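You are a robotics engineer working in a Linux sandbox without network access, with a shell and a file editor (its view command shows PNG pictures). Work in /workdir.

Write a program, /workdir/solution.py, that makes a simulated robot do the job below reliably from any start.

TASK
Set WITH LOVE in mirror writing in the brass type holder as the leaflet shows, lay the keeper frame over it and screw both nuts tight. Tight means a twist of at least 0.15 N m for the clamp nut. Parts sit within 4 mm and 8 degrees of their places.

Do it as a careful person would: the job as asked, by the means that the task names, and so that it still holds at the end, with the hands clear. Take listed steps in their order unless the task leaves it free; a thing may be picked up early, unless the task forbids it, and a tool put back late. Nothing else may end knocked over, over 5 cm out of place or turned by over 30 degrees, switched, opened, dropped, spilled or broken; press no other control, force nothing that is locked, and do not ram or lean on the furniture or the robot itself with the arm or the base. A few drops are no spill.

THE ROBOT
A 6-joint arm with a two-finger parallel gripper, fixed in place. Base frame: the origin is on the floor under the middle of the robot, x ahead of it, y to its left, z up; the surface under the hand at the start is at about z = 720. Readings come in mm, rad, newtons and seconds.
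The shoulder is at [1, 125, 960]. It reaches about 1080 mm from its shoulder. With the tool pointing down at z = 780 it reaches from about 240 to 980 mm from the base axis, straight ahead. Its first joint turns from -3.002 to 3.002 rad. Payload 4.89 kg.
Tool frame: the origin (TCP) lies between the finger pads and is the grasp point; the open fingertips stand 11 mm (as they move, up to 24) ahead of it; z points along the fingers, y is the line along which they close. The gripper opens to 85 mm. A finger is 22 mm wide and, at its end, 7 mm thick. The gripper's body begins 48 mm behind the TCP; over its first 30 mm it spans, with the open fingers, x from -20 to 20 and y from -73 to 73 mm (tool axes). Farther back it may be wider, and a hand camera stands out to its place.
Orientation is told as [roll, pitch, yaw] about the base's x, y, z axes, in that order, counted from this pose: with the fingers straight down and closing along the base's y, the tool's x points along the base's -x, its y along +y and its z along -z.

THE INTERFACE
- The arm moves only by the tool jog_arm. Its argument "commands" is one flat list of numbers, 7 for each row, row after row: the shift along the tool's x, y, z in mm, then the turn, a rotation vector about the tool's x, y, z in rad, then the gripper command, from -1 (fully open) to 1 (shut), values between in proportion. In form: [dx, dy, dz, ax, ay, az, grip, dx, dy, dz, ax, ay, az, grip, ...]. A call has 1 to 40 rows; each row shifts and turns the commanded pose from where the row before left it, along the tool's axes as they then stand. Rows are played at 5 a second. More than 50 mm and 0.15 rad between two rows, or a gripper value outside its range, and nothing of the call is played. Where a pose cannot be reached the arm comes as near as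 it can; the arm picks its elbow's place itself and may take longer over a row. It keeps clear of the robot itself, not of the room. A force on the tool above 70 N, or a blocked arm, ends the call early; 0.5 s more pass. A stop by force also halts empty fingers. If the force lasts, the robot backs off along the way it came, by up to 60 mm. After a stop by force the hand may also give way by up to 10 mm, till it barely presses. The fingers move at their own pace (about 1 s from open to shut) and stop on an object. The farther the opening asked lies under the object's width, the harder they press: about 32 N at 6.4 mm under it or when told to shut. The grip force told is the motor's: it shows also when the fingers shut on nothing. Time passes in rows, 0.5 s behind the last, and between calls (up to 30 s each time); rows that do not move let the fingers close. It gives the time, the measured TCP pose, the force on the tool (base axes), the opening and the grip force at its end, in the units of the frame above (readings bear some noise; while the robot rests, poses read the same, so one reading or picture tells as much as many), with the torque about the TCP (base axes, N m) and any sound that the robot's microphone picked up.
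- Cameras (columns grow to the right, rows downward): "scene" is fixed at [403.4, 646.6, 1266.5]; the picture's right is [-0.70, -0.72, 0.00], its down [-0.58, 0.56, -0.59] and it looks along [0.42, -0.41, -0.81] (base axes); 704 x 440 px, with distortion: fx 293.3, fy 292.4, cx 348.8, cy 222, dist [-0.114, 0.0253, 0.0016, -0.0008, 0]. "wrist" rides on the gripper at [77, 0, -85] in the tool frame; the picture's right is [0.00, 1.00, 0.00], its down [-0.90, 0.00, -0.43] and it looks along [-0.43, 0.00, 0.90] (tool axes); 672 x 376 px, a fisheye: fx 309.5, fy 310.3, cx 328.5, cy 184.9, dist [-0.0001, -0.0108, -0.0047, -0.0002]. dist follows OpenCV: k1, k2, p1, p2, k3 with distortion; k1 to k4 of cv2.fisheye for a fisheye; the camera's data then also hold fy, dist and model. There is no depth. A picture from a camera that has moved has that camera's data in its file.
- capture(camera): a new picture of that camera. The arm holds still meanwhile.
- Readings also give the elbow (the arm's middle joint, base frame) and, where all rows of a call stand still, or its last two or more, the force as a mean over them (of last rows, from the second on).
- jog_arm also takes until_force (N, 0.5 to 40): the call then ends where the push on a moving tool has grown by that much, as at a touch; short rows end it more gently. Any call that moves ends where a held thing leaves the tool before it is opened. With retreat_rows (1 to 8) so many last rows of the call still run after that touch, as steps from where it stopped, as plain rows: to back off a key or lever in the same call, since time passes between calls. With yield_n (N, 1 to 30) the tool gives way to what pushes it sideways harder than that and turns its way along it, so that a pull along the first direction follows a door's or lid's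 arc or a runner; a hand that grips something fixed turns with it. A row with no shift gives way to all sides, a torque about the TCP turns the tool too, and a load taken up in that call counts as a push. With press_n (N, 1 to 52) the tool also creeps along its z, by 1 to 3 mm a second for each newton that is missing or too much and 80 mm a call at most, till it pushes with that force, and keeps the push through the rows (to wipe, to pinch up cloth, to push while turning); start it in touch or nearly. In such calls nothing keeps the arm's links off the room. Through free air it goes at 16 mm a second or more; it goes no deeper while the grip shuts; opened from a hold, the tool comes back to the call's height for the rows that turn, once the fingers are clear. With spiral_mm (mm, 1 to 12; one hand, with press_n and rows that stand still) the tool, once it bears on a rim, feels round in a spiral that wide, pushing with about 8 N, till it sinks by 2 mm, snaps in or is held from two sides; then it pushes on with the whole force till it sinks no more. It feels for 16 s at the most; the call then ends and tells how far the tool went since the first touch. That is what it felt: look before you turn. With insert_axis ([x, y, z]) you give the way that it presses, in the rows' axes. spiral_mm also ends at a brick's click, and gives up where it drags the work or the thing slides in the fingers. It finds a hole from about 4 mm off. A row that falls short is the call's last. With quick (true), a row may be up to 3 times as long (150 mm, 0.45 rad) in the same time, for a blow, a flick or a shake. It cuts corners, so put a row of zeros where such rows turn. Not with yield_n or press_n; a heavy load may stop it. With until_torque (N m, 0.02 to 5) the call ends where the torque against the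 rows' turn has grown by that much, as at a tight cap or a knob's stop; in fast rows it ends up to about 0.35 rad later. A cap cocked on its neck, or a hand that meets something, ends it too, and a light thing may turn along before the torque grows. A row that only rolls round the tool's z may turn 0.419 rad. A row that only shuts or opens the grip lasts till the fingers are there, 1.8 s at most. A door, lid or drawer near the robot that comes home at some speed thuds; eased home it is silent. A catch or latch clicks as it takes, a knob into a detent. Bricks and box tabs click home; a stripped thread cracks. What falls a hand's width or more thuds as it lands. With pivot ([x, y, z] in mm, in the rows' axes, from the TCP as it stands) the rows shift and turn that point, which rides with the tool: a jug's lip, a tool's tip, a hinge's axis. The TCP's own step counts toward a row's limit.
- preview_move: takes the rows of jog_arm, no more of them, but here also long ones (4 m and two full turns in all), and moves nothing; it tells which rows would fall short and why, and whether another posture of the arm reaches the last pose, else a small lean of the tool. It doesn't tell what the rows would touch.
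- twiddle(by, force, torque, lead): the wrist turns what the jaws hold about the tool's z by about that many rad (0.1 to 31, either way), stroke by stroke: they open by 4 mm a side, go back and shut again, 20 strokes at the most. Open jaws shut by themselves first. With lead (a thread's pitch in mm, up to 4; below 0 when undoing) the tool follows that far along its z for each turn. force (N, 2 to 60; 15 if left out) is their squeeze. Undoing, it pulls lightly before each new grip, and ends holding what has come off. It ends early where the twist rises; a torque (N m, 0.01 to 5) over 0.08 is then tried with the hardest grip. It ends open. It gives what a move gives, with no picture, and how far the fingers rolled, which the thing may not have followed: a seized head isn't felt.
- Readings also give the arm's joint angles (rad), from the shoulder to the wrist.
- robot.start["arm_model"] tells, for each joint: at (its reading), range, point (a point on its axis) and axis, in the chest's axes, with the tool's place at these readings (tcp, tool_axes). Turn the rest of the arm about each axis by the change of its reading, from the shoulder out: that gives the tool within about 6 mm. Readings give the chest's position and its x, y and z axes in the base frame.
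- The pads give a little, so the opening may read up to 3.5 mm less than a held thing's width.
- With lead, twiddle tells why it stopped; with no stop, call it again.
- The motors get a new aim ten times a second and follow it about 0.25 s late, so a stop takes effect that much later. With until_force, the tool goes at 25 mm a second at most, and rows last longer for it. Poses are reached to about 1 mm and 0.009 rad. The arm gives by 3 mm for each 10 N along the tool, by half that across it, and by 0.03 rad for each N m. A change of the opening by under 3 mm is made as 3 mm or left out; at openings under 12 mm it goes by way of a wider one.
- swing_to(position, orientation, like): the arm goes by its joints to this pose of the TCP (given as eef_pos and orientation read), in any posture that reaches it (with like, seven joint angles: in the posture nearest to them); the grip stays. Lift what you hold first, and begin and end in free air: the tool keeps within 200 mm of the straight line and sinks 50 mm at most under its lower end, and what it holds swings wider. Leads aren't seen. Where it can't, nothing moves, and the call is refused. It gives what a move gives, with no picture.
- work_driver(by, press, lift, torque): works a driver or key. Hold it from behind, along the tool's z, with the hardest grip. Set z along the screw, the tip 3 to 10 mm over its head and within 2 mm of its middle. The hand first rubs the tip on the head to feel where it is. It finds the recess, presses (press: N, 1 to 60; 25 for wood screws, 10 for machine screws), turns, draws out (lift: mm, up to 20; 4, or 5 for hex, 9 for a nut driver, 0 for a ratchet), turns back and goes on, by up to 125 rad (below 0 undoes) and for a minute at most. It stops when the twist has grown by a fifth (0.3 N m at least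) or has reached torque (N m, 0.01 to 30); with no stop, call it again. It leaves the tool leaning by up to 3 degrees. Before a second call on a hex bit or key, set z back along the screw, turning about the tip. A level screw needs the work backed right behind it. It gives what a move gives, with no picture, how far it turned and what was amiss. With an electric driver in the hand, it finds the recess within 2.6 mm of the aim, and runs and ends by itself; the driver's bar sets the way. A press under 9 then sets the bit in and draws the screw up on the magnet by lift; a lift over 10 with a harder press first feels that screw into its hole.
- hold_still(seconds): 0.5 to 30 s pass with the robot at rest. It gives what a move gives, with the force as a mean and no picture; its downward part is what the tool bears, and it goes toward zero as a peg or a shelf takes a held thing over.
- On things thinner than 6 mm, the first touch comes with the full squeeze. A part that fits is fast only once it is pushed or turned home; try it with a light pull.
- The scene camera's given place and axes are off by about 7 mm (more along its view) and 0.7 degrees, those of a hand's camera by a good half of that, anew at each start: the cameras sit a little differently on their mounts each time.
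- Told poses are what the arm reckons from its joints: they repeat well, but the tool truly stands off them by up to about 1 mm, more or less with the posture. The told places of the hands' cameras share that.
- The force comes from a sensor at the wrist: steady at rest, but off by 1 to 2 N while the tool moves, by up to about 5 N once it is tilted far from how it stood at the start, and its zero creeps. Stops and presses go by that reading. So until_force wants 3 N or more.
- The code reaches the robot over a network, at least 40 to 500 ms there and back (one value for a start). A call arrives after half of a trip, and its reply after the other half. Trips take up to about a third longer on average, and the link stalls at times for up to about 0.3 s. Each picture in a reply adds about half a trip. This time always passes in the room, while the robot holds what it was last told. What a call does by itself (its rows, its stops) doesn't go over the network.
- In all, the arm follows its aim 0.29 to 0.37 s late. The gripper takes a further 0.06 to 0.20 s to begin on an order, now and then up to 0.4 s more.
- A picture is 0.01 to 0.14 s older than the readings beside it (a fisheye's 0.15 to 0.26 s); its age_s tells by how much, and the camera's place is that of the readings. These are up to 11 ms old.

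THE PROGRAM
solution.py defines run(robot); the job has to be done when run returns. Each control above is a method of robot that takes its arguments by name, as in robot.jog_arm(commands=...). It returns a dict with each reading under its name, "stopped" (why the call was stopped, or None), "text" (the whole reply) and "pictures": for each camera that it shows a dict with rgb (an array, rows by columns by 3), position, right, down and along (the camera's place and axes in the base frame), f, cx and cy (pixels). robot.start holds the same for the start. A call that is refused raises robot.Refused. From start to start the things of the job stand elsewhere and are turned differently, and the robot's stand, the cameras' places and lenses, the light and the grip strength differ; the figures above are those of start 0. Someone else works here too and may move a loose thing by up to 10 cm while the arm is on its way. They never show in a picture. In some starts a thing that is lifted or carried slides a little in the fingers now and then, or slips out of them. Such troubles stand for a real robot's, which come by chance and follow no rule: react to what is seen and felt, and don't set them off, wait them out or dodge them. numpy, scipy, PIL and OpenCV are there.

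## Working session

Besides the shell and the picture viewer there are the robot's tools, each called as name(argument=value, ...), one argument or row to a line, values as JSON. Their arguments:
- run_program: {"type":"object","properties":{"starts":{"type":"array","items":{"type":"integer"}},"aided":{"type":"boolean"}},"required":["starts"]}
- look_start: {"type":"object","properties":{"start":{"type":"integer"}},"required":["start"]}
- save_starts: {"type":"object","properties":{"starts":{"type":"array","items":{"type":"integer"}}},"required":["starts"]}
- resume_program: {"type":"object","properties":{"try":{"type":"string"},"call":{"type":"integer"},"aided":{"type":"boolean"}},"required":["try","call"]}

Start 0 reads:
t: 0.0
eef_pos: [483.8, 350.2, 1076.1]
orientation: [0.0, 0.0, 0.0]
ft_force: [0.0, 0.0, 0.0]
moment: [0.0, 0.0, 0.0]
grip_width: 85.1
gripper_force: 0.2
joint angles: [0.445, 0.11, 0.0, 1.627, 1.735, 1.571, 0.445]
elbow: [98.9, 26.0, 1382.0]
chest position: [-0.1, -0.1, 960.2]
chest axes: [[1.0, 0.0, 0.0], [0.0, 1.0, 0.0], [0.0, 0.0, 1.0]]
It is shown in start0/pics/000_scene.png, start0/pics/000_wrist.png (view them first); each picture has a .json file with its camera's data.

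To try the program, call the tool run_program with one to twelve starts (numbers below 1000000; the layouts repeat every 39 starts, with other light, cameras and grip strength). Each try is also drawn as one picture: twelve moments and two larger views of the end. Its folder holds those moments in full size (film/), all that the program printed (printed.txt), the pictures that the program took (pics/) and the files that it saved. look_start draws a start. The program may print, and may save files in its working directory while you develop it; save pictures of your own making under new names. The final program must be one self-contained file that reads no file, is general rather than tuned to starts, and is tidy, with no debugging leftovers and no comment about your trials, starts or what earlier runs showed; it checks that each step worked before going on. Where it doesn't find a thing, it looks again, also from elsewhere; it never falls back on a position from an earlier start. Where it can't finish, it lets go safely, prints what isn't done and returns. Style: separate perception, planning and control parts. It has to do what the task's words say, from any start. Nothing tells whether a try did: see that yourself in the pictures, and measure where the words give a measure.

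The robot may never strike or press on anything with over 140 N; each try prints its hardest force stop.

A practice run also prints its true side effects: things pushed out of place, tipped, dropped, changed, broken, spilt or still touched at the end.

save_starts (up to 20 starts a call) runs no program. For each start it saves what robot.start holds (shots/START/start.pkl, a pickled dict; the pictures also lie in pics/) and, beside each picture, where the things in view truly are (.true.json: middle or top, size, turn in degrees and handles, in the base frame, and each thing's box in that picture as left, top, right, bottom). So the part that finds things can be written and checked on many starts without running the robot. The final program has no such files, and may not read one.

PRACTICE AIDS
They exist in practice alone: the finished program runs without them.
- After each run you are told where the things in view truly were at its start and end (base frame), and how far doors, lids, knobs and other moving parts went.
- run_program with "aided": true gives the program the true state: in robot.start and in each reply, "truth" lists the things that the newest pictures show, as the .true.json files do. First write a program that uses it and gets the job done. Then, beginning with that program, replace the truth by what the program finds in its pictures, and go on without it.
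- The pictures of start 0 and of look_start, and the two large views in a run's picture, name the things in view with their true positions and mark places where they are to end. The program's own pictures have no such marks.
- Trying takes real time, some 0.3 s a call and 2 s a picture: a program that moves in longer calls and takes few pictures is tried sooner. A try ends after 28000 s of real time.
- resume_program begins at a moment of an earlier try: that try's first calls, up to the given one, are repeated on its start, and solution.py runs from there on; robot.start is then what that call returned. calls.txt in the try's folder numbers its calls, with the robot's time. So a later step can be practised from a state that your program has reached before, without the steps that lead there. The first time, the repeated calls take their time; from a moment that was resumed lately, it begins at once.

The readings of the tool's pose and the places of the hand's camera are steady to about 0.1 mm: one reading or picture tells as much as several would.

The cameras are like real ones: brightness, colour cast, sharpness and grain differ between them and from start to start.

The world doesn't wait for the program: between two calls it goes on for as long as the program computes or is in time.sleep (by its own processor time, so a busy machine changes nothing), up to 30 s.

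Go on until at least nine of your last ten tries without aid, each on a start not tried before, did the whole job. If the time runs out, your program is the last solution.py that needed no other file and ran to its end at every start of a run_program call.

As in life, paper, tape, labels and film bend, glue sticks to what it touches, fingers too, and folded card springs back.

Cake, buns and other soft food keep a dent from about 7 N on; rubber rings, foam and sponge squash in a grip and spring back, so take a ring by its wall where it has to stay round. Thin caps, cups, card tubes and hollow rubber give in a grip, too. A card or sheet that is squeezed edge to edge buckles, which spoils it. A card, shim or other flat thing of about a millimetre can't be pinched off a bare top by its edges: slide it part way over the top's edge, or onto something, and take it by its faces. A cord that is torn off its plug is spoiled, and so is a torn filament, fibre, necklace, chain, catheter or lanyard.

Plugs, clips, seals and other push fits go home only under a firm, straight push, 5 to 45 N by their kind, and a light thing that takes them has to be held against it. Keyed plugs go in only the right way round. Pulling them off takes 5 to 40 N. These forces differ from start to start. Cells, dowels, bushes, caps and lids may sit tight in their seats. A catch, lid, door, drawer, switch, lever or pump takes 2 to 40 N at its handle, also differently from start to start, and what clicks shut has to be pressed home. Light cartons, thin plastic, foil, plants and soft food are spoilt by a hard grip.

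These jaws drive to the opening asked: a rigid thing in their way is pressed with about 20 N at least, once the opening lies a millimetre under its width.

```bash
cd /workdir; ls -laR . | head -50; cat start0/pics/*.json; nproc; free -g; python3 -V
```

```text
.:
total 16
drwxr-xr-x  4 agent agent 4096 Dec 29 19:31 .
drwxr-xr-x 22 root  root  4096 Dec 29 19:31 ..
drwxr-xr-x  2 agent agent 4096 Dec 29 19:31 pics
drwxr-xr-x  3 agent agent 4096 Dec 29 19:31 start0

./pics:
total 8
drwxr-xr-x 2 agent agent 4096 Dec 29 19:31 .
drwxr-xr-x 4 agent agent 4096 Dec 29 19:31 ..

./start0:
total 12
drwxr-xr-x 3 agent agent 4096 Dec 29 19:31 .
drwxr-xr-x 4 agent agent 4096 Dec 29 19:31 ..
drwxr-xr-x 2 agent agent 4096 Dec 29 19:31 pics

./start0/pics:
total 940
drwxr-xr-x 2 agent agent   4096 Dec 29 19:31 .
drwxr-xr-x 3 agent agent   4096 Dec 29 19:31 ..
-rw-r--r-- 1 agent agent    274 Jan  1  1970 000_scene.json
-rw-r--r-- 1 agent agent 551698 Jan  1  1970 000_scene.png
-rw-r--r-- 1 agent agent    273 Jan  1  1970 000_wrist.json
-rw-r--r-- 1 agent agent 392632 Jan  1  1970 000_wrist.png
{"position": [403.4, 646.6, 1266.5], "right": [-0.6955, -0.7185, 0.0], "down": [-0.5793, 0.5608, -0.5915], "along": [0.425, -0.4114, -0.8063], "f": 293.3, "cx": 348.8, "cy": 222.0, "fy": 292.4, "dist": [-0.114, 0.0253, 0.0016, -0.0008, 0], "model": "radial", "age_s": 0.093}{"position": [406.6, 350.4, 1160.7], "right": [-0.0001, 1.0, 0.0011], "down": [0.9024, -0.0004, 0.4311], "along": [0.4311, 0.0011, -0.9024], "f": 309.5, "cx": 328.5, "cy": 184.9, "fy": 310.3, "dist": [-0.0001, -0.0108, -0.0047, -0.0002], "model": "fisheye", "age_s": 0.199}2
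               total        used        free      shared  buff/cache   available
Mem:               3           0           3           0           0           3
Swap:              0           0           0
Python 3.13.15
```

View /workdir/start0/pics/000_scene.png

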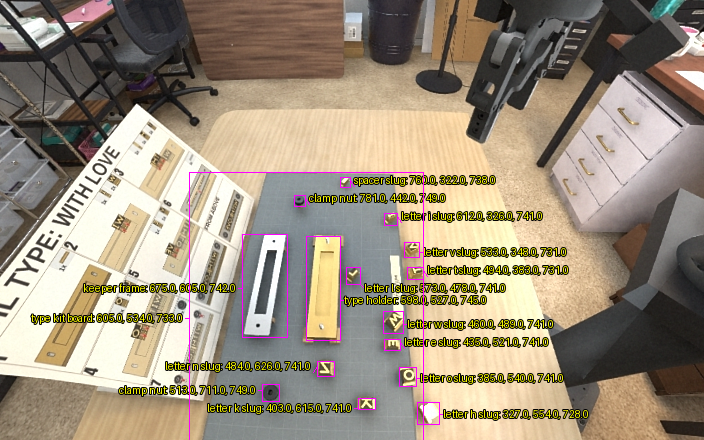

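View /workdir/start0/pics/000_wrist.png

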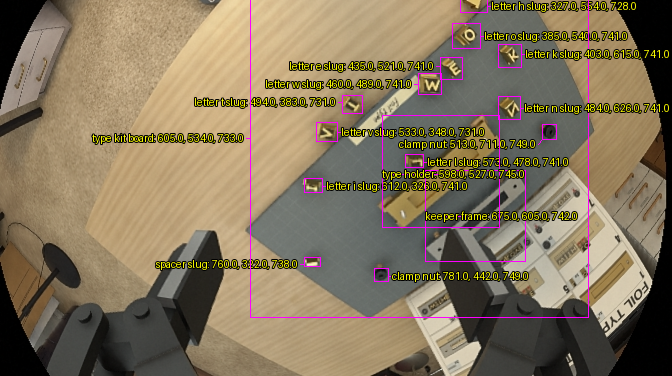

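save_starts(
  starts=[0,1,2,3,4,5,6,7,8,9,10,11,12,13,14,15,16,17,18,19],
)

```text
shots/0: start.pkl, pics/000_scene.true.json, pics/000_wrist.true.json
shots/1: start.pkl, pics/000_scene.true.json, pics/000_wrist.true.json
shots/2: start.pkl, pics/000_scene.true.json, pics/000_wrist.true.json
shots/3: start.pkl, pics/000_scene.true.json, pics/000_wrist.true.json
shots/4: start.pkl, pics/000_scene.true.json, pics/000_wrist.true.json
shots/5: start.pkl, pics/000_scene.true.json, pics/000_wrist.true.json
shots/6: start.pkl, pics/000_scene.true.json, pics/000_wrist.true.json
shots/7: start.pkl, pics/000_scene.true.json, pics/000_wrist.true.json
shots/8: start.pkl, pics/000_scene.true.json, pics/000_wrist.true.json
shots/9: start.pkl, pics/000_scene.true.json, pics/000_wrist.true.json
shots/10: start.pkl, pics/000_scene.true.json, pics/000_wrist.true.json
shots/11: start.pkl, pics/000_scene.true.json, pics/000_wrist.true.json
shots/12: start.pkl, pics/000_scene.true.json, pics/000_wrist.true.json
shots/13: start.pkl, pics/000_scene.true.json, pics/000_wrist.true.json
shots/14: start.pkl, pics/000_scene.true.json, pics/000_wrist.true.json
shots/15: start.pkl, pics/000_scene.true.json, pics/000_wrist.true.json
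shots/16: start.pkl, pics/000_scene.true.json, pics/000_wrist.true.json
shots/17: start.pkl, pics/000_scene.true.json, pics/000_wrist.true.json
shots/18: start.pkl, pics/000_scene.true.json, pics/000_wrist.true.json
shots/19: start.pkl, pics/000_scene.true.json, pics/000_wrist.true.json
```

look_start(
  start=1,
)

```text
t: 0.0
eef_pos: [274.0, 481.9, 983.9]
orientation: [0.0, 0.0, 0.002]
ft_force: [0.0, 0.0, 0.0]
moment: [0.0, 0.0, 0.0]
grip_width: 85.1
gripper_force: 0.1
joint angles: [0.895, 0.119, 0.0, 1.862, 1.981, 1.571, 0.894]
elbow: [86.0, 44.1, 1382.0]
chest position: [0.1, 0.0, 960.0]
chest axes: [[1.0, 0.0004, 0.0], [-0.0004, 1.0, 0.0], [0.0, 0.0, 1.0]]
pictures: runs/002_start1/pics/000_scene.png, runs/002_start1/pics/000_wrist.png
```

```bash
cd /workdir; ls -R shots/0; cat shots/0/pics/000_scene.true.json; echo; python3 -c "
import pickle
d=pickle.load(open('shots/0/start.pkl','rb'))
for k,v in d.items():
    if k=='pictures':
        for c,p in v.items(): print(c,{a:(b if a!='rgb' else b.shape) for a,b in p.items()})
    else: print(k,v)
"; pip list 2>/dev/null
```

```text
shots/0:
pics
start.pkl

shots/0/pics:
000_scene.json
000_scene.png
000_scene.true.json
000_wrist.json
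000_wrist.png
000_wrist.true.json
{"time_s": 0.0, "things": [{"name": "letter w slug", "centre": [460.0, 489.0, 741.0], "size": [23.0, 26.0, 23.0], "yaw": 92.0, "tilt": 0, "foot_top_z": [730.0, 753.0], "box": [383, 311, 403, 333]}, {"name": "letter i slug", "centre": [612.0, 326.0, 741.0], "size": [9.0, 26.0, 23.0], "yaw": 168.0, "tilt": 0, "foot_top_z": [730.0, 753.0], "box": [384, 213, 397, 225]}, {"name": "letter t slug", "centre": [494.0, 383.0, 731.0], "size": [14.0, 26.0, 23.0], "yaw": -32.0, "tilt": 0, "foot_top_z": [720.0, 743.0], "box": [407, 267, 423, 279]}, {"name": "letter h slug", "centre": [327.0, 554.0, 728.0], "size": [17.0, 26.0, 23.0], "yaw": -128.0, "tilt": 90, "foot_top_z": [720.0, 737.0], "box": [417, 402, 439, 424]}, {"name": "spacer slug", "centre": [760.0, 322.0, 738.0], "size": [7.0, 26.0, 16.0], "yaw": 11.0, "tilt": 0, "foot_top_z": [730.0, 746.0], "box": [340, 177, 350, 187]}, {"name": "letter l slug", "centre": [573.0, 478.0, 741.0], "size": [12.0, 26.0, 23.0], "yaw": -174.0, "tilt": 0, "foot_top_z": [730.0, 753.0], "box": [346, 267, 360, 284]}, {"name": "letter o slug", "centre": [385.0, 540.0, 741.0], "size": [18.0, 26.0, 23.0], "yaw": 53.0, "tilt": 0, "foot_top_z": [730.0, 753.0], "box": [399, 367, 416, 386]}, {"name": "letter v slug", "centre": [533.0, 348.0, 731.0], "size": [16.0, 26.0, 23.0], "yaw": 166.0, "tilt": 0, "foot_top_z": [720.0, 743.0], "box": [404, 242, 419, 257]}, {"name": "letter e slug", "centre": [435.0, 521.0, 741.0], "size": [13.0, 26.0, 23.0], "yaw": -46.0, "tilt": 0, "foot_top_z": [730.0, 753.0], "box": [384, 339, 400, 350]}, {"name": "keeper frame", "centre": [675.0, 605.0, 742.0], "size": [204.0, 44.0, 5.0], "yaw": -45.0, "tilt": 0, "foot_top_z": [740.0, 745.0], "box": [242, 234, 287, 337]}, {"name": "clamp nut", "centre":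 [513.0, 711.0, 749.0], "size": [22.0, 21.0, 14.0], "yaw": -45.0, "tilt": 0, "foot_top_z": [742.0, 756.0], "box": [262, 384, 279, 401]}, {"name": "clamp nut", "centre": [781.0, 442.0, 749.0], "size": [22.0, 21.0, 14.0], "yaw": -45.0, "tilt": 0, "foot_top_z": [742.0, 756.0], "box": [294, 195, 305, 206]}, {"name": "type holder", "centre": [598.0, 527.0, 745.0], "size": [204.0, 50.0, 31.0], "yaw": -45.0, "tilt": 0, "foot_top_z": [730.0, 761.0], "box": [306, 236, 340, 340]}, {"name": "type kit board", "centre": [605.0, 534.0, 733.0], "size": [600.0, 320.0, 27.0], "yaw": -45.0, "tilt": 0, "foot_top_z": [720.0, 747.0], "box": [189, 172, 423, 461]}, {"name": "letter n slug", "centre": [484.0, 626.0, 741.0], "size": [20.0, 26.0, 23.0], "yaw": -45.0, "tilt": 0, "foot_top_z": [730.0, 753.0], "box": [317, 361, 334, 376]}, {"name": "letter k slug", "centre": [403.0, 615.0, 741.0], "size": [15.0, 26.0, 23.0], "yaw": -45.0, "tilt": 0, "foot_top_z": [730.0, 753.0], "box": [358, 398, 375, 409]}]}
stopped None
text t: 0.0
eef_pos: [483.8, 350.2, 1076.1]
orientation: [0.0, 0.0, 0.0]
ft_force: [0.0, 0.0, 0.0]
moment: [0.0, 0.0, 0.0]
grip_width: 85.1
gripper_force: 0.2
joint angles: [0.445, 0.11, 0.0, 1.627, 1.735, 1.571, 0.445]
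elbow: [98.9, 26.0, 1382.0]
chest position: [-0.1, -0.1, 960.2]
chest axes: [[1.0, 0.0, 0.0], [0.0, 1.0, 0.0], [0.0, 0.0, 1.0]]
t 0.0
eef_pos [483.8, 350.2, 1076.1]
orientation [0.0, 0.0, 0.0]
ft_force [0.0, 0.0, 0.0]
moment [0.0, 0.0, 0.0]
grip_width 85.1
gripper_force 0.2
joint angles [0.445, 0.11, 0.0, 1.627, 1.735, 1.571, 0.445]
elbow [98.9, 26.0, 1382.0]
chest position [-0.1, -0.1, 960.2]
chest axes [[1.0, 0.0, 0.0], [0.0, 1.0, 0.0], [0.0, 0.0, 1.0]]
scene {'position': array([ 403.4,  646.6, 1266.5]), 'right': array([-0.6955, -0.7185,  0.    ]), 'down': array([-0.5793,  0.5608, -0.5915]), 'along': array([ 0.425 , -0.4114, -0.8063]), 'f': 293.3, 'cx': 348.8, 'cy': 222.0, 'fy': 292.4, 'dist': array([-0.114 ,  0.0253,  0.0016, -0.0008,  0.    ]), 'model': 'radial', 'age_s': 0.093, 'rgb': (440, 704, 3)}
wrist {'position': array([ 406.6,  350.4, 1160.7]), 'right': array([-1.0e-04,  1.0e+00,  1.1e-03]), 'down': array([ 9.024e-01, -4.000e-04,  4.311e-01]), 'along': array([ 0.4311,  0.0011, -0.9024]), 'f': 309.5, 'cx': 328.5, 'cy': 184.9, 'fy': 310.3, 'dist': array([-0.0001, -0.0108, -0.0047, -0.0002]), 'model': 'fisheye', 'age_s': 0.199, 'rgb': (376, 672, 3)}
arm_model {'at': [0.44436, 0.10943, 0.0, 1.62595, 1.73556, 1.57062, 0.44436], 'range': [[-2.96706, 2.96706], [-1.65806, 1.95477], [0.0, 0.0], [0.03491, 2.86234], [-1.15192, 4.76475], [-2.96706, 2.96706], [-3.05433, 3.05433]], 'point': [[60.0, 0.0, 0.0], [0.7, 124.6, 0.0], [0.7, 124.6, 0.0], [98.9, 26.3, 422.5], [448.0, 192.5, 358.2], [393.4, 307.2, 358.2], [483.7, 350.2, 258.3]], 'axis': [[0.0, 0.0, 1.0], [-0.4299, 0.9029, 0.0], [0.0, 0.0, 0.0], [-0.4299, 0.9029, 0.0], [0.4299, -0.9029, 0.0], [-0.9029, -0.4299, -0.0002], [0.0001, 0.0002, -1.0]], 'slides': [False, False, False, False, False, False, False], 'tcp': [483.8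, 350.2, 116.2], 'tool_axes': [[-1.0, 0.0, -0.0001], [0.0, 1.0, 0.0002], [0.0001, 0.0002, -1.0]]}
```

View /workdir/runs/002_start1/pics/000_scene.png

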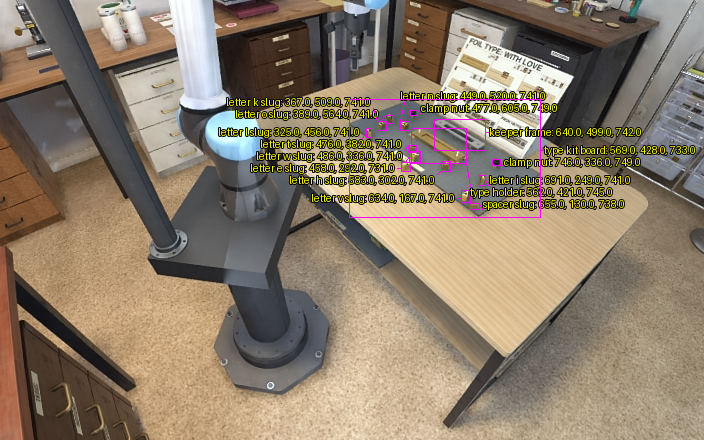

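View /workdir/runs/002_start1/pics/000_wrist.png

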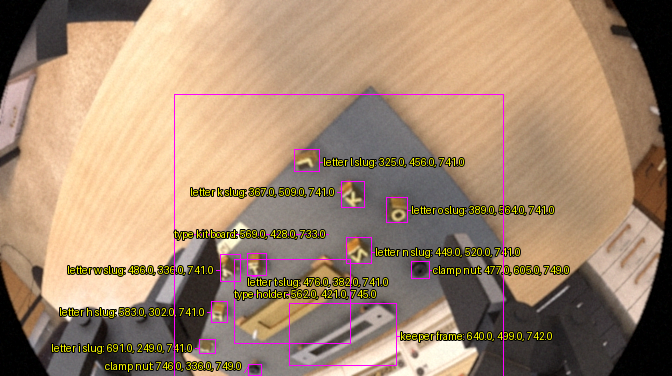

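save_starts(
  starts=[20,21,22,23,24,25,26,27,28,29,30,31,32,33,34,35,36,37,38],
)

```text
shots/20: start.pkl, pics/000_scene.true.json, pics/000_wrist.true.json
shots/21: start.pkl, pics/000_scene.true.json, pics/000_wrist.true.json
shots/22: start.pkl, pics/000_scene.true.json, pics/000_wrist.true.json
shots/23: start.pkl, pics/000_scene.true.json, pics/000_wrist.true.json
shots/24: start.pkl, pics/000_scene.true.json, pics/000_wrist.true.json
shots/25: start.pkl, pics/000_scene.true.json, pics/000_wrist.true.json
shots/26: start.pkl, pics/000_scene.true.json, pics/000_wrist.true.json
shots/27: start.pkl, pics/000_scene.true.json, pics/000_wrist.true.json
shots/28: start.pkl, pics/000_scene.true.json, pics/000_wrist.true.json
shots/29: start.pkl, pics/000_scene.true.json, pics/000_wrist.true.json
shots/30: start.pkl, pics/000_scene.true.json, pics/000_wrist.true.json
shots/31: start.pkl, pics/000_scene.true.json, pics/000_wrist.true.json
shots/32: start.pkl, pics/000_scene.true.json, pics/000_wrist.true.json
shots/33: start.pkl, pics/000_scene.true.json, pics/000_wrist.true.json
shots/34: start.pkl, pics/000_scene.true.json, pics/000_wrist.true.json
shots/35: start.pkl, pics/000_scene.true.json, pics/000_wrist.true.json
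shots/36: start.pkl, pics/000_scene.true.json, pics/000_wrist.true.json
shots/37: start.pkl, pics/000_scene.true.json, pics/000_wrist.true.json
shots/38: start.pkl, pics/000_scene.true.json, pics/000_wrist.true.json
```

```bash
cd /workdir; cat > tab.py <<'E'
import json,pickle,numpy as np,sys
for s in map(int,sys.argv[1:]):
    T={}
    for c in('scene','wrist'):
        for t in json.load(open(f'shots/{s}/pics/000_{c}.true.json'))['things']:
            T[(t['name'],tuple(t['centre']))]=t
    d=pickle.load(open(f'shots/{s}/start.pkl','rb'))
    b=[t for t in T.values() if t['name']=='type kit board'][0]
    a=np.radians(b['yaw']);R=np.array([[np.cos(a),np.sin(a)],[-np.sin(a),np.cos(a)]])
    print('start',s,'board',b['centre'],b['yaw'],b['size'],b['foot_top_z'],'eef',d['eef_pos'],d['orientation'],'chest',d['chest position'],'scene',d['pictures']['scene']['position'])
    for t in T.values():
        if t is b: continue
        p=R@(np.array(t['centre'][:2])-b['centre'][:2])
        print('   %-16s'%t['name'],np.round(p),'z',t['foot_top_z'],'yaw',(t['yaw']-b['yaw']+180)%360-180,'tilt',t['tilt'],t['size'])
E
python3 tab.py 0 1 2 3 4 5 6 7
```

```text
start 0 board [605.0, 534.0, 733.0] -45.0 [600.0, 320.0, 27.0] [720.0, 747.0] eef [483.8, 350.2, 1076.1] [0.0, 0.0, 0.0] chest [-0.1, -0.1, 960.2] scene [ 403.4  646.6 1266.5]
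   letter w slug    [ -71. -134.] z [730.0, 753.0] yaw 137.0 tilt 0 [23.0, 26.0, 23.0]
   letter i slug    [ 152. -142.] z [730.0, 753.0] yaw -147.0 tilt 0 [9.0, 26.0, 23.0]
   letter t slug    [  28. -185.] z [720.0, 743.0] yaw 13.0 tilt 0 [14.0, 26.0, 23.0]
   letter h slug    [-211. -182.] z [720.0, 737.0] yaw -83.0 tilt 90 [17.0, 26.0, 23.0]
   spacer slug      [260. -40.] z [730.0, 746.0] yaw 56.0 tilt 0 [7.0, 26.0, 16.0]
   letter l slug    [ 17. -62.] z [730.0, 753.0] yaw -129.0 tilt 0 [12.0, 26.0, 23.0]
   letter o slug    [-160. -151.] z [730.0, 753.0] yaw 98.0 tilt 0 [18.0, 26.0, 23.0]
   letter v slug    [  81. -182.] z [720.0, 743.0] yaw -149.0 tilt 0 [16.0, 26.0, 23.0]
   letter e slug    [-111. -129.] z [730.0, 753.0] yaw -1.0 tilt 0 [13.0, 26.0, 23.0]
   keeper frame     [ -1. 100.] z [740.0, 745.0] yaw 0.0 tilt 0 [204.0, 44.0, 5.0]
   clamp nut        [-190.   60.] z [742.0, 756.0] yaw 0.0 tilt 0 [22.0, 21.0, 14.0]
   clamp nut        [190.  59.] z [742.0, 756.0] yaw 0.0 tilt 0 [22.0, 21.0, 14.0]
   type holder      [ -0. -10.] z [730.0, 761.0] yaw 0.0 tilt 0 [204.0, 50.0, 31.0]
   letter n slug    [-151.  -21.] z [730.0, 753.0] yaw 0.0 tilt 0 [20.0, 26.0, 23.0]
   letter k slug    [-200.  -86.] z [730.0, 753.0] yaw 0.0 tilt 0 [15.0, 26.0, 23.0]
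start 1 board [569.0, 428.0, 733.0] -45.0 [600.0, 320.0, 27.0] [720.0, 747.0] eef [274.0, 481.9, 983.9] [0.0, 0.0, 0.002] chest [0.1, 0.0, 960.0] scene [ 399.3 -644.4 1427.1]
   letter w slug    [   6. -124.] z [730.0, 753.0] yaw -9.0 tilt 0 [23.0, 26.0, 23.0]
   letter i slug    [213. -40.] z [730.0, 753.0] yaw -138.0 tilt 0 [9.0, 26.0, 23.0]
   letter t slug    [-33. -98.] z [730.0, 753.0] yaw 147.0 tilt 0 [14.0, 26.0, 23.0]
   letter h slug    [ 99. -79.] z [730.0, 753.0] yaw 124.0 tilt 0 [17.0, 26.0, 23.0]
   spacer slug      [ 272. -150.] z [730.0, 746.0] yaw -46.0 tilt 0 [7.0, 26.0, 16.0]
   letter l slug    [-192. -153.] z [730.0, 753.0] yaw -117.0 tilt 0 [12.0, 26.0, 23.0]
   letter o slug    [-223.  -31.] z [730.0, 753.0] yaw -53.0 tilt 0 [18.0, 26.0, 23.0]
   letter v slug    [ 231. -139.] z [730.0, 753.0] yaw -166.0 tilt 0 [16.0, 26.0, 23.0]
   letter e slug    [  18. -175.] z [720.0, 743.0] yaw 174.0 tilt 0 [13.0, 26.0, 23.0]
   keeper frame     [  0. 100.] z [740.0, 745.0] yaw 0.0 tilt 0 [204.0, 44.0, 5.0]
   clamp nut        [-190.   60.] z [742.0, 756.0] yaw 0.0 tilt 0 [22.0, 21.0, 14.0]
   clamp nut        [190.  60.] z [742.0, 756.0] yaw 0.0 tilt 0 [22.0, 21.0, 14.0]
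   letter k slug    [-200.  -86.] z [730.0, 753.0] yaw 0.0 tilt 0 [15.0, 26.0, 23.0]
   letter n slug    [-150.  -20.] z [730.0, 753.0] yaw 0.0 tilt 0 [20.0, 26.0, 23.0]
   type holder      [ -0. -10.] z [730.0, 761.0] yaw 0.0 tilt 0 [204.0, 50.0, 31.0]Traceback (most recent call last):
  File "/workdir/tab.py", line 8, in <module>
    b=[t for t in T.values() if t['name']=='type kit board'][0]
      ~~~~~~~~~~~~~~~~~~~~~~~~~~~~~~~~~~~~~~~~~~~~~~~~~~~~~~^^^
IndexError: list index out of range
```

```bash
cd /workdir; cat > tab.py <<'E'
import json,pickle,numpy as np,sys
def truth(s):
    T={}
    for c in('scene','wrist'):
        for t in json.load(open(f'shots/{s}/pics/000_{c}.true.json'))['things']:
            T[(t['name'],tuple(t['centre']))]=t
    return list(T.values())
if __name__=='__main__':
  for s in map(int,sys.argv[1:]):
    T=truth(s)
    d=pickle.load(open(f'shots/{s}/start.pkl','rb'))
    b=[t for t in T if t['name']=='type kit board']
    if not b:
        print('start',s,'NO BOARD',[t['name'] for t in T],'eef',d['eef_pos'],d['orientation'],'chest',d['chest position'],'scene',d['pictures']['scene']['position']);continue
    b=b[0]
    a=np.radians(b['yaw']);R=np.array([[np.cos(a),np.sin(a)],[-np.sin(a),np.cos(a)]])
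    print('start',s,'board',b['centre'],b['yaw'],'eef',d['eef_pos'],d['orientation'],'chest',d['chest position'],'scene',d['pictures']['scene']['position'],len(T))
    o=''
    for t in T:
        if t is b: continue
        p=R@(np.array(t['centre'][:2])-b['centre'][:2])
        n=t['name'].replace('letter ','').replace(' slug','').replace('clamp ','').replace('type ','').replace(' frame','')
        o+=' %s(%d,%d,%d%s%s)'%(n,p[0],p[1],(t['yaw']-b['yaw']+180)%360-180,' T%d'%t['tilt'] if t['tilt'] else '', ' z%d'%(t['foot_top_z'][0]-b['foot_top_z'][0]) if t['foot_top_z'][0]-b['foot_top_z'][0]<9 else '')
    print(o)
E
python3 tab.py $(seq 0 38)
```

```text
start 0 board [605.0, 534.0, 733.0] -45.0 eef [483.8, 350.2, 1076.1] [0.0, 0.0, 0.0] chest [-0.1, -0.1, 960.2] scene [ 403.4  646.6 1266.5] 16
 w(-70,-134,137) i(152,-142,-147) t(28,-185,13 z0) h(-210,-182,-83 T90 z0) spacer(259,-40,56) l(16,-62,-129) o(-159,-151,98) v(80,-182,-149 z0) e(-111,-129,-1) keeper(0,99,0) nut(-190,60,0) nut(189,59,0) holder(0,-9,0) n(-150,-20,0) k(-200,-85,0)
start 1 board [569.0, 428.0, 733.0] -45.0 eef [274.0, 481.9, 983.9] [0.0, 0.0, 0.002] chest [0.1, 0.0, 960.0] scene [ 399.3 -644.4 1427.1] 16
 w(6,-123,-9) i(212,-40,-138) t(-33,-98,147) h(98,-79,124) spacer(271,-149,-46) l(-192,-152,-117) o(-223,-31,-53) v(230,-138,-166) e(17,-174,174 z0) keeper(0,100,0) nut(-190,60,0) nut(190,60,0) k(-200,-85,0) n(-149,-19,0) holder(0,-9,0)
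start 2 NO BOARD ['letter w slug', 'letter i slug', 'letter t slug', 'letter h slug', 'spacer slug', 'letter l slug', 'letter o slug', 'letter v slug', 'letter e slug', 'keeper frame', 'clamp nut', 'clamp nut', 'letter k slug', 'letter n slug'] eef [179.8, 587.1, 1062.5] [0.0, 0.0, 0.0] chest [0.1, -0.1, 960.0] scene [  55.2 -493.8 1431.7]
start 3 NO BOARD ['letter w slug', 'letter i slug', 'letter t slug', 'letter h slug', 'spacer slug', 'letter l slug', 'letter o slug', 'letter v slug', 'letter e slug', 'keeper frame', 'clamp nut', 'clamp nut'] eef [53.5, 591.0, 1061.6] [0.0, 0.0, 0.0] chest [0.1, 0.0, 960.0] scene [  48.1 -489.  1266.3]
start 4 NO BOARD ['letter w slug', 'letter i slug', 'letter t slug', 'letter h slug', 'spacer slug', 'letter l slug', 'letter o slug', 'letter v slug', 'letter e slug', 'keeper frame', 'clamp nut', 'clamp nut'] eef [626.1, -33.8, 1006.4] [0.0, 0.0, 0.0] chest [0.1, 0.0, 959.9] scene [  56.   496.2 1429. ]
start 5 NO BOARD ['letter w slug', 'letter i slug', 'letter t slug', 'letter h slug', 'spacer slug', 'letter l slug', 'letter o slug', 'letter v slug', 'letter e slug', 'keeper frame', 'clamp nut', 'clamp nut'] eef [557.5, 55.7, 1057.2] [0.001, 0.0, -0.002] chest [-0.0, 0.1, 959.9] scene [ 224.4  645.4 1268. ]
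start 6 NO BOARD ['letter w slug', 'letter i slug', 'letter t slug', 'letter h slug', 'spacer slug', 'letter l slug', 'letter o slug', 'letter v slug', 'letter e slug', 'keeper frame', 'clamp nut', 'clamp nut', 'letter k slug', 'letter n slug', 'type holder'] eef [435.2, 317.4, 1067.4] [0.0, 0.002, 0.001] chest [0.1, 0.0, 959.8] scene [ 225.8  649.5 1427.3]
start 7 board [675.0, 463.0, 733.0] -45.0 eef [556.7, 212.9, 1065.9] [0.0, 0.0, 0.0] chest [-0.0, -0.0, 960.1] scene [  55.8  498.9 1427.5] 14
 w(-1,-77,154) i(168,-156,-93) t(-161,-157,-135) h(27,-133,-123) spacer(240,-141,-134) l(-159,-89,105) o(-289,-20,45) v(-40,-181,36 T90 z0) e(-72,-182,23 z0) keeper(0,100,0) nut(-190,60,0) nut(190,60,0) holder(0,-9,0)
start 8 board [746.0, 463.0, 733.0] -45.0 eef [533.0, 172.0, 983.4] [0.0, 0.002, 0.0] chest [0.0, 0.1, 959.9] scene [ 225.2 -645.7 1268.6] 15
 w(42,-91,25) i(283,-115,-11) t(-186,-128,-170) h(-165,-63,72) spacer(-62,-155,-139) l(-217,-28,-19) o(-149,-131,175) v(111,-127,74) e(19,-146,3) keeper(0,100,0) nut(-190,60,0) nut(190,60,0) holder(0,-9,0) k(-200,-85,0)
start 9 NO BOARD ['letter w slug', 'letter i slug', 'letter t slug', 'letter h slug', 'spacer slug', 'letter l slug', 'letter o slug', 'letter v slug', 'letter e slug', 'keeper frame', 'clamp nut', 'clamp nut'] eef [594.0, 23.7, 1076.7] [0.002, -0.002, 0.002] chest [-0.0, 0.1, 960.0] scene [ 225.8 -644.4 1271.8]
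start 10 NO BOARD ['letter w slug', 'letter i slug', 'letter t slug', 'letter h slug', 'spacer slug', 'letter l slug', 'letter o slug', 'letter v slug', 'letter e slug', 'keeper frame', 'clamp nut', 'clamp nut', 'letter k slug'] eef [187.7, 611.8, 1074.1] [0.0, 0.0, 0.0] chest [0.0, 0.0, 959.9] scene [ 226.4 -495.2 1431.6]
start 11 NO BOARD ['letter w slug', 'letter i slug', 'letter t slug', 'letter h slug', 'spacer slug', 'letter l slug', 'letter o slug', 'letter v slug', 'letter e slug', 'keeper frame', 'clamp nut', 'clamp nut', 'letter k slug', 'letter n slug', 'type holder'] eef [173.1, 419.6, 985.4] [0.0, 0.0, 0.0] chest [0.0, -0.1, 959.9] scene [ 398.   647.5 1265.5]
start 12 NO BOARD ['letter w slug', 'letter i slug', 'letter t slug', 'letter h slug', 'spacer slug', 'letter l slug', 'letter o slug', 'letter v slug', 'letter e slug', 'keeper frame', 'clamp nut', 'clamp nut', 'letter k slug'] eef [124.2, 435.9, 1016.2] [0.0, 0.0, 0.0] chest [0.0, -0.0, 960.1] scene [ 399.   498.1 1425.2]
start 13 board [711.0, 499.0, 733.0] -45.0 eef [489.3, 305.7, 1024.0] [0.0, 0.0, 0.0] chest [0.0, -0.0, 959.9] scene [ 224.   647.2 1426.5] 16
 w(115,-147,99) i(45,-183,100 z0) t(106,-91,-129) h(-316,-26,93 z0) spacer(224,-124,20) l(-166,-173,168 T32 z-1) o(-8,-100,126) v(313,-146,-64 T27 z-1) e(219,-176,-77 z0) keeper(0,98,0) nut(-189,59,0) nut(189,59,0) k(-200,-85,0) holder(0,-10,0) n(-149,-21,0)
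start 14 NO BOARD ['letter w slug', 'letter i slug', 'letter t slug', 'letter h slug', 'spacer slug', 'letter l slug', 'letter o slug', 'letter v slug', 'letter e slug', 'keeper frame', 'clamp nut', 'clamp nut'] eef [503.1, -96.0, 1059.3] [0.0, 0.0, 0.002] chest [-0.1, 0.1, 959.9] scene [ 404.2  645.3 1267.8]
start 15 board [675.0, 534.0, 733.0] -45.0 eef [462.5, 279.7, 975.5] [0.0, 0.0, 0.0] chest [-0.1, 0.1, 959.9] scene [  55.  -495.9 1268.1] 16
 w(214,-101,-53) i(-79,-135,-44) t(-246,-20,-136) h(-124,-183,-142 z0) spacer(160,-181,104 z0) l(-7,-78,-66) o(-313,-29,-23 z0) v(140,-135,-133) e(261,-22,149) keeper(0,100,0) nut(-190,60,0) nut(190,60,0) holder(0,-9,0) k(-199,-84,0) n(-149,-19,0)
start 16 board [710.0, 428.0, 733.0] -45.0 eef [380.8, 444.8, 968.4] [0.0, 0.0, 0.001] chest [0.1, -0.0, 960.1] scene [ 397.6 -643.  1269.8] 16
 w(16,-67,134) i(-65,-104,178) t(142,-136,141) h(-319,-62,33 z0) spacer(270,-55,-19) l(-15,-155,168) o(-241,-38,-61) v(62,-154,-90) e(61,-75,19) keeper(0,100,0) nut(-190,60,0) nut(190,60,0) k(-199,-84,0) n(-149,-19,0) holder(0,-9,0)
start 17 board [605.0, 392.0, 733.0] -45.0 eef [524.7, 196.4, 1052.8] [0.0, 0.0, 0.0] chest [-0.0, -0.2, 960.0] scene [ 225.   646.2 1267.7] 16
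 w(241,-98,-87) i(2,-85,96) t(148,-49,81) h(-211,-185,83 T90 z0) spacer(287,-53,127) l(-241,-127,94) o(-132,-179,139 z0) v(64,-153,-141) e(191,-105,-63) keeper(0,99,0) nut(-190,60,0) nut(188,60,0) holder(0,-9,0) n(-150,-20,0) k(-200,-84,0)
start 18 board [604.0, 463.0, 733.0] -45.0 eef [322.8, 405.1, 1000.2] [0.0, 0.0, 0.004] chest [-0.1, 0.1, 960.2] scene [ 218.5 -492.9 1269.3] 16
 w(-12,-179,48 T90 z0) i(103,-94,-57) t(-22,-96,-68) h(115,-142,-36) spacer(184,-139,-113) l(-79,-94,11) o(-321,-80,-100 T102 z-4) v(288,-144,-173) e(288,-66,-153) keeper(0,100,0) nut(-190,60,0) nut(189,60,0) k(-200,-84,0) n(-149,-19,0) holder(0,-9,0)
start 19 board [534.0, 463.0, 733.0] -45.0 eef [580.1, 106.8, 994.9] [0.0, 0.0, 0.0] chest [-0.0, -0.0, 960.1] scene [ 400.  -644.  1267.5] 14
 w(311,-67,45 T25 z-1) i(99,-79,-118) t(-95,-178,-155 z0) h(-54,-109,164) spacer(33,-142,145) l(-33,-67,-122) o(-229,-147,-109) v(183,-110,35) e(12,-181,-139 z0) keeper(0,99,0) nut(-190,60,0) nut(188,60,0) holder(0,-9,0)
start 20 NO BOARD ['letter w slug', 'letter i slug', 'letter t slug', 'letter h slug', 'spacer slug', 'letter l slug', 'letter o slug', 'letter v slug', 'letter e slug', 'keeper frame', 'clamp nut', 'clamp nut', 'letter k slug', 'letter n slug', 'type holder'] eef [248.3, 573.0, 990.7] [0.0, 0.0, 0.0] chest [-0.0, 0.1, 960.0] scene [ 399.6 -641.8 1273.1]
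start 21 NO BOARD ['letter w slug', 'letter i slug', 'letter t slug', 'letter h slug', 'spacer slug', 'letter l slug', 'letter o slug', 'letter v slug', 'letter e slug', 'keeper frame', 'clamp nut', 'letter k slug', 'letter n slug', 'type holder'] eef [201.2, 528.3, 984.9] [0.0, 0.002, 0.0] chest [0.1, 0.0, 959.8] scene [  52.3 -487.5 1425.3]
start 22 board [569.0, 428.0, 733.0] -45.0 eef [536.6, 337.2, 1040.2] [0.0, 0.0, 0.0] chest [-0.1, -0.0, 959.9] scene [ 404.8 -643.9 1430.4] 16
 w(296,-43,30) i(140,-53,-92) t(21,-135,-78) h(27,-96,-69) spacer(84,-63,91) l(-144,-67,-17) o(-156,-140,16) v(-81,-103,-167) e(192,-118,130) keeper(0,100,0) nut(-190,60,0) nut(190,60,0) holder(0,-9,0) n(-149,-19,0) k(-200,-85,0)
start 23 NO BOARD ['letter w slug', 'letter i slug', 'letter t slug', 'letter h slug', 'spacer slug', 'letter l slug', 'letter o slug', 'letter v slug', 'letter e slug', 'keeper frame', 'clamp nut', 'clamp nut', 'letter k slug', 'letter n slug', 'type holder'] eef [326.4, 316.1, 1053.9] [0.0, 0.002, -0.002] chest [-0.0, 0.1, 960.0] scene [  53.  -643.2 1269.7]
start 24 NO BOARD ['letter w slug', 'letter i slug', 'letter t slug', 'letter h slug', 'spacer slug', 'letter l slug', 'letter o slug', 'letter v slug', 'letter e slug', 'keeper frame', 'clamp nut', 'clamp nut'] eef [549.2, 111.8, 1061.9] [0.0, 0.0, 0.0] chest [0.2, 0.0, 960.0] scene [ 404.3 -495.4 1267.9]
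start 25 NO BOARD ['letter w slug', 'letter i slug', 'letter t slug', 'letter h slug', 'spacer slug', 'letter l slug', 'letter o slug', 'letter v slug', 'letter e slug', 'keeper frame', 'clamp nut', 'clamp nut', 'letter k slug', 'letter n slug'] eef [269.4, 448.4, 984.7] [0.0, 0.0, 0.002] chest [-0.0, 0.0, 960.1] scene [  54.3  649.9 1426.1]
start 26 NO BOARD ['letter w slug', 'letter i slug', 'letter t slug', 'letter h slug', 'spacer slug', 'letter l slug', 'letter o slug', 'letter v slug', 'letter e slug', 'keeper frame', 'clamp nut', 'clamp nut', 'letter k slug', 'letter n slug'] eef [105.0, 465.2, 1013.5] [-0.002, 0.0, 0.0] chest [-0.1, 0.0, 960.0] scene [ 221.5 -642.5 1270.1]
start 27 NO BOARD ['letter w slug', 'letter i slug', 'letter t slug', 'letter h slug', 'letter l slug', 'letter o slug', 'letter v slug', 'letter e slug', 'keeper frame', 'clamp nut'] eef [69.0, 610.6, 1051.1] [0.0, 0.0, 0.0] chest [0.1, -0.1, 960.0] scene [ 403.2 -642.9 1430.9]
start 28 NO BOARD ['letter w slug', 'letter i slug', 'letter t slug', 'letter h slug', 'spacer slug', 'letter l slug', 'letter o slug', 'letter v slug', 'letter e slug', 'keeper frame', 'clamp nut', 'clamp nut'] eef [434.7, 10.8, 968.2] [0.0, -0.002, 0.002] chest [0.1, -0.1, 960.1] scene [ 221.7  497.  1425.7]
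start 29 NO BOARD ['letter w slug', 'letter i slug', 'letter t slug', 'letter h slug', 'spacer slug', 'letter l slug', 'letter o slug', 'letter v slug', 'letter e slug', 'keeper frame', 'clamp nut', 'clamp nut'] eef [482.0, 253.2, 1003.4] [0.0, 0.0, 0.0] chest [0.1, 0.0, 960.2] scene [ 226.1  649.  1427.9]
start 30 NO BOARD ['letter w slug', 'letter i slug', 'letter t slug', 'letter h slug', 'spacer slug', 'letter l slug', 'letter o slug', 'letter v slug', 'letter e slug', 'keeper frame', 'clamp nut', 'clamp nut', 'letter k slug', 'letter n slug'] eef [256.9, 506.9, 1039.7] [0.0, 0.0, 0.0] chest [-0.1, -0.0, 960.0] scene [ 222.1 -643.2 1269. ]
start 31 NO BOARD ['letter w slug', 'letter i slug', 'letter t slug', 'letter h slug', 'spacer slug', 'letter l slug', 'letter o slug', 'letter v slug', 'letter e slug', 'keeper frame', 'clamp nut', 'clamp nut', 'letter k slug', 'letter n slug'] eef [175.4, 477.9, 998.4] [0.0, 0.0, 0.002] chest [0.1, 0.1, 960.0] scene [  52.6 -494.  1268.3]
start 32 NO BOARD ['letter w slug', 'letter i slug', 'letter t slug', 'letter h slug', 'spacer slug', 'letter l slug', 'letter o slug', 'letter v slug', 'letter e slug', 'keeper frame', 'clamp nut', 'clamp nut', 'letter k slug', 'letter n slug'] eef [192.9, 482.1, 1027.7] [0.0, 0.0, 0.0] chest [0.0, -0.0, 959.9] scene [ 221.7  646.3 1266. ]
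start 33 NO BOARD ['letter w slug', 'letter i slug', 'letter t slug', 'letter h slug', 'spacer slug', 'letter l slug', 'letter o slug', 'letter v slug', 'letter e slug', 'keeper frame', 'clamp nut', 'clamp nut'] eef [90.6, 515.1, 1074.4] [0.0, 0.0, 0.0] chest [-0.1, -0.1, 960.1] scene [  54.7 -643.4 1271.9]
start 34 NO BOARD ['letter w slug', 'letter i slug', 'letter t slug', 'letter h slug', 'spacer slug', 'letter l slug', 'letter o slug', 'letter v slug', 'letter e slug', 'keeper frame', 'clamp nut', 'clamp nut'] eef [543.0, 36.5, 1034.8] [0.0, 0.0, 0.0] chest [-0.1, -0.0, 959.9] scene [  53.3 -492.7 1271.6]
start 35 board [569.0, 569.0, 733.0] -45.0 eef [547.9, 218.1, 968.9] [0.0, 0.0, -0.001] chest [-0.0, -0.2, 960.1] scene [  52.  -643.  1269.4] 14
 w(129,-126,-37) i(-16,-152,-68) t(-222,-181,-94 T90 z0) h(-69,-175,-28 T29 z0) spacer(85,-79,2) l(41,-110,-77) o(-200,-25,-82) v(-65,-84,82) e(280,-78,-129) keeper(0,100,0) nut(-190,60,0) nut(190,60,0) holder(0,-9,0)
start 36 NO BOARD ['letter w slug', 'letter i slug', 'letter t slug', 'letter h slug', 'spacer slug', 'letter l slug', 'letter o slug', 'letter v slug', 'letter e slug', 'keeper frame', 'clamp nut', 'clamp nut'] eef [530.6, 61.8, 1067.0] [0.002, 0.0, 0.0] chest [0.0, 0.1, 959.8] scene [  56.8  499.8 1268.5]
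start 37 NO BOARD ['letter w slug', 'letter i slug', 'letter t slug', 'letter h slug', 'spacer slug', 'letter l slug', 'letter o slug', 'letter v slug', 'letter e slug', 'keeper frame', 'clamp nut', 'clamp nut'] eef [624.1, 35.9, 1037.1] [0.0, -0.002, 0.0] chest [-0.1, -0.1, 960.0] scene [ 404.1  647.6 1266.5]
start 38 NO BOARD ['letter w slug', 'letter i slug', 'letter t slug', 'letter h slug', 'letter l slug', 'letter o slug', 'letter v slug', 'letter e slug', 'keeper frame', 'clamp nut', 'clamp nut', 'letter k slug', 'letter n slug', 'type holder'] eef [293.4, 509.3, 1017.0] [0.0, 0.0, 0.0] chest [-0.1, 0.1, 959.9] scene [ 226.  -646.3 1428.9]
```

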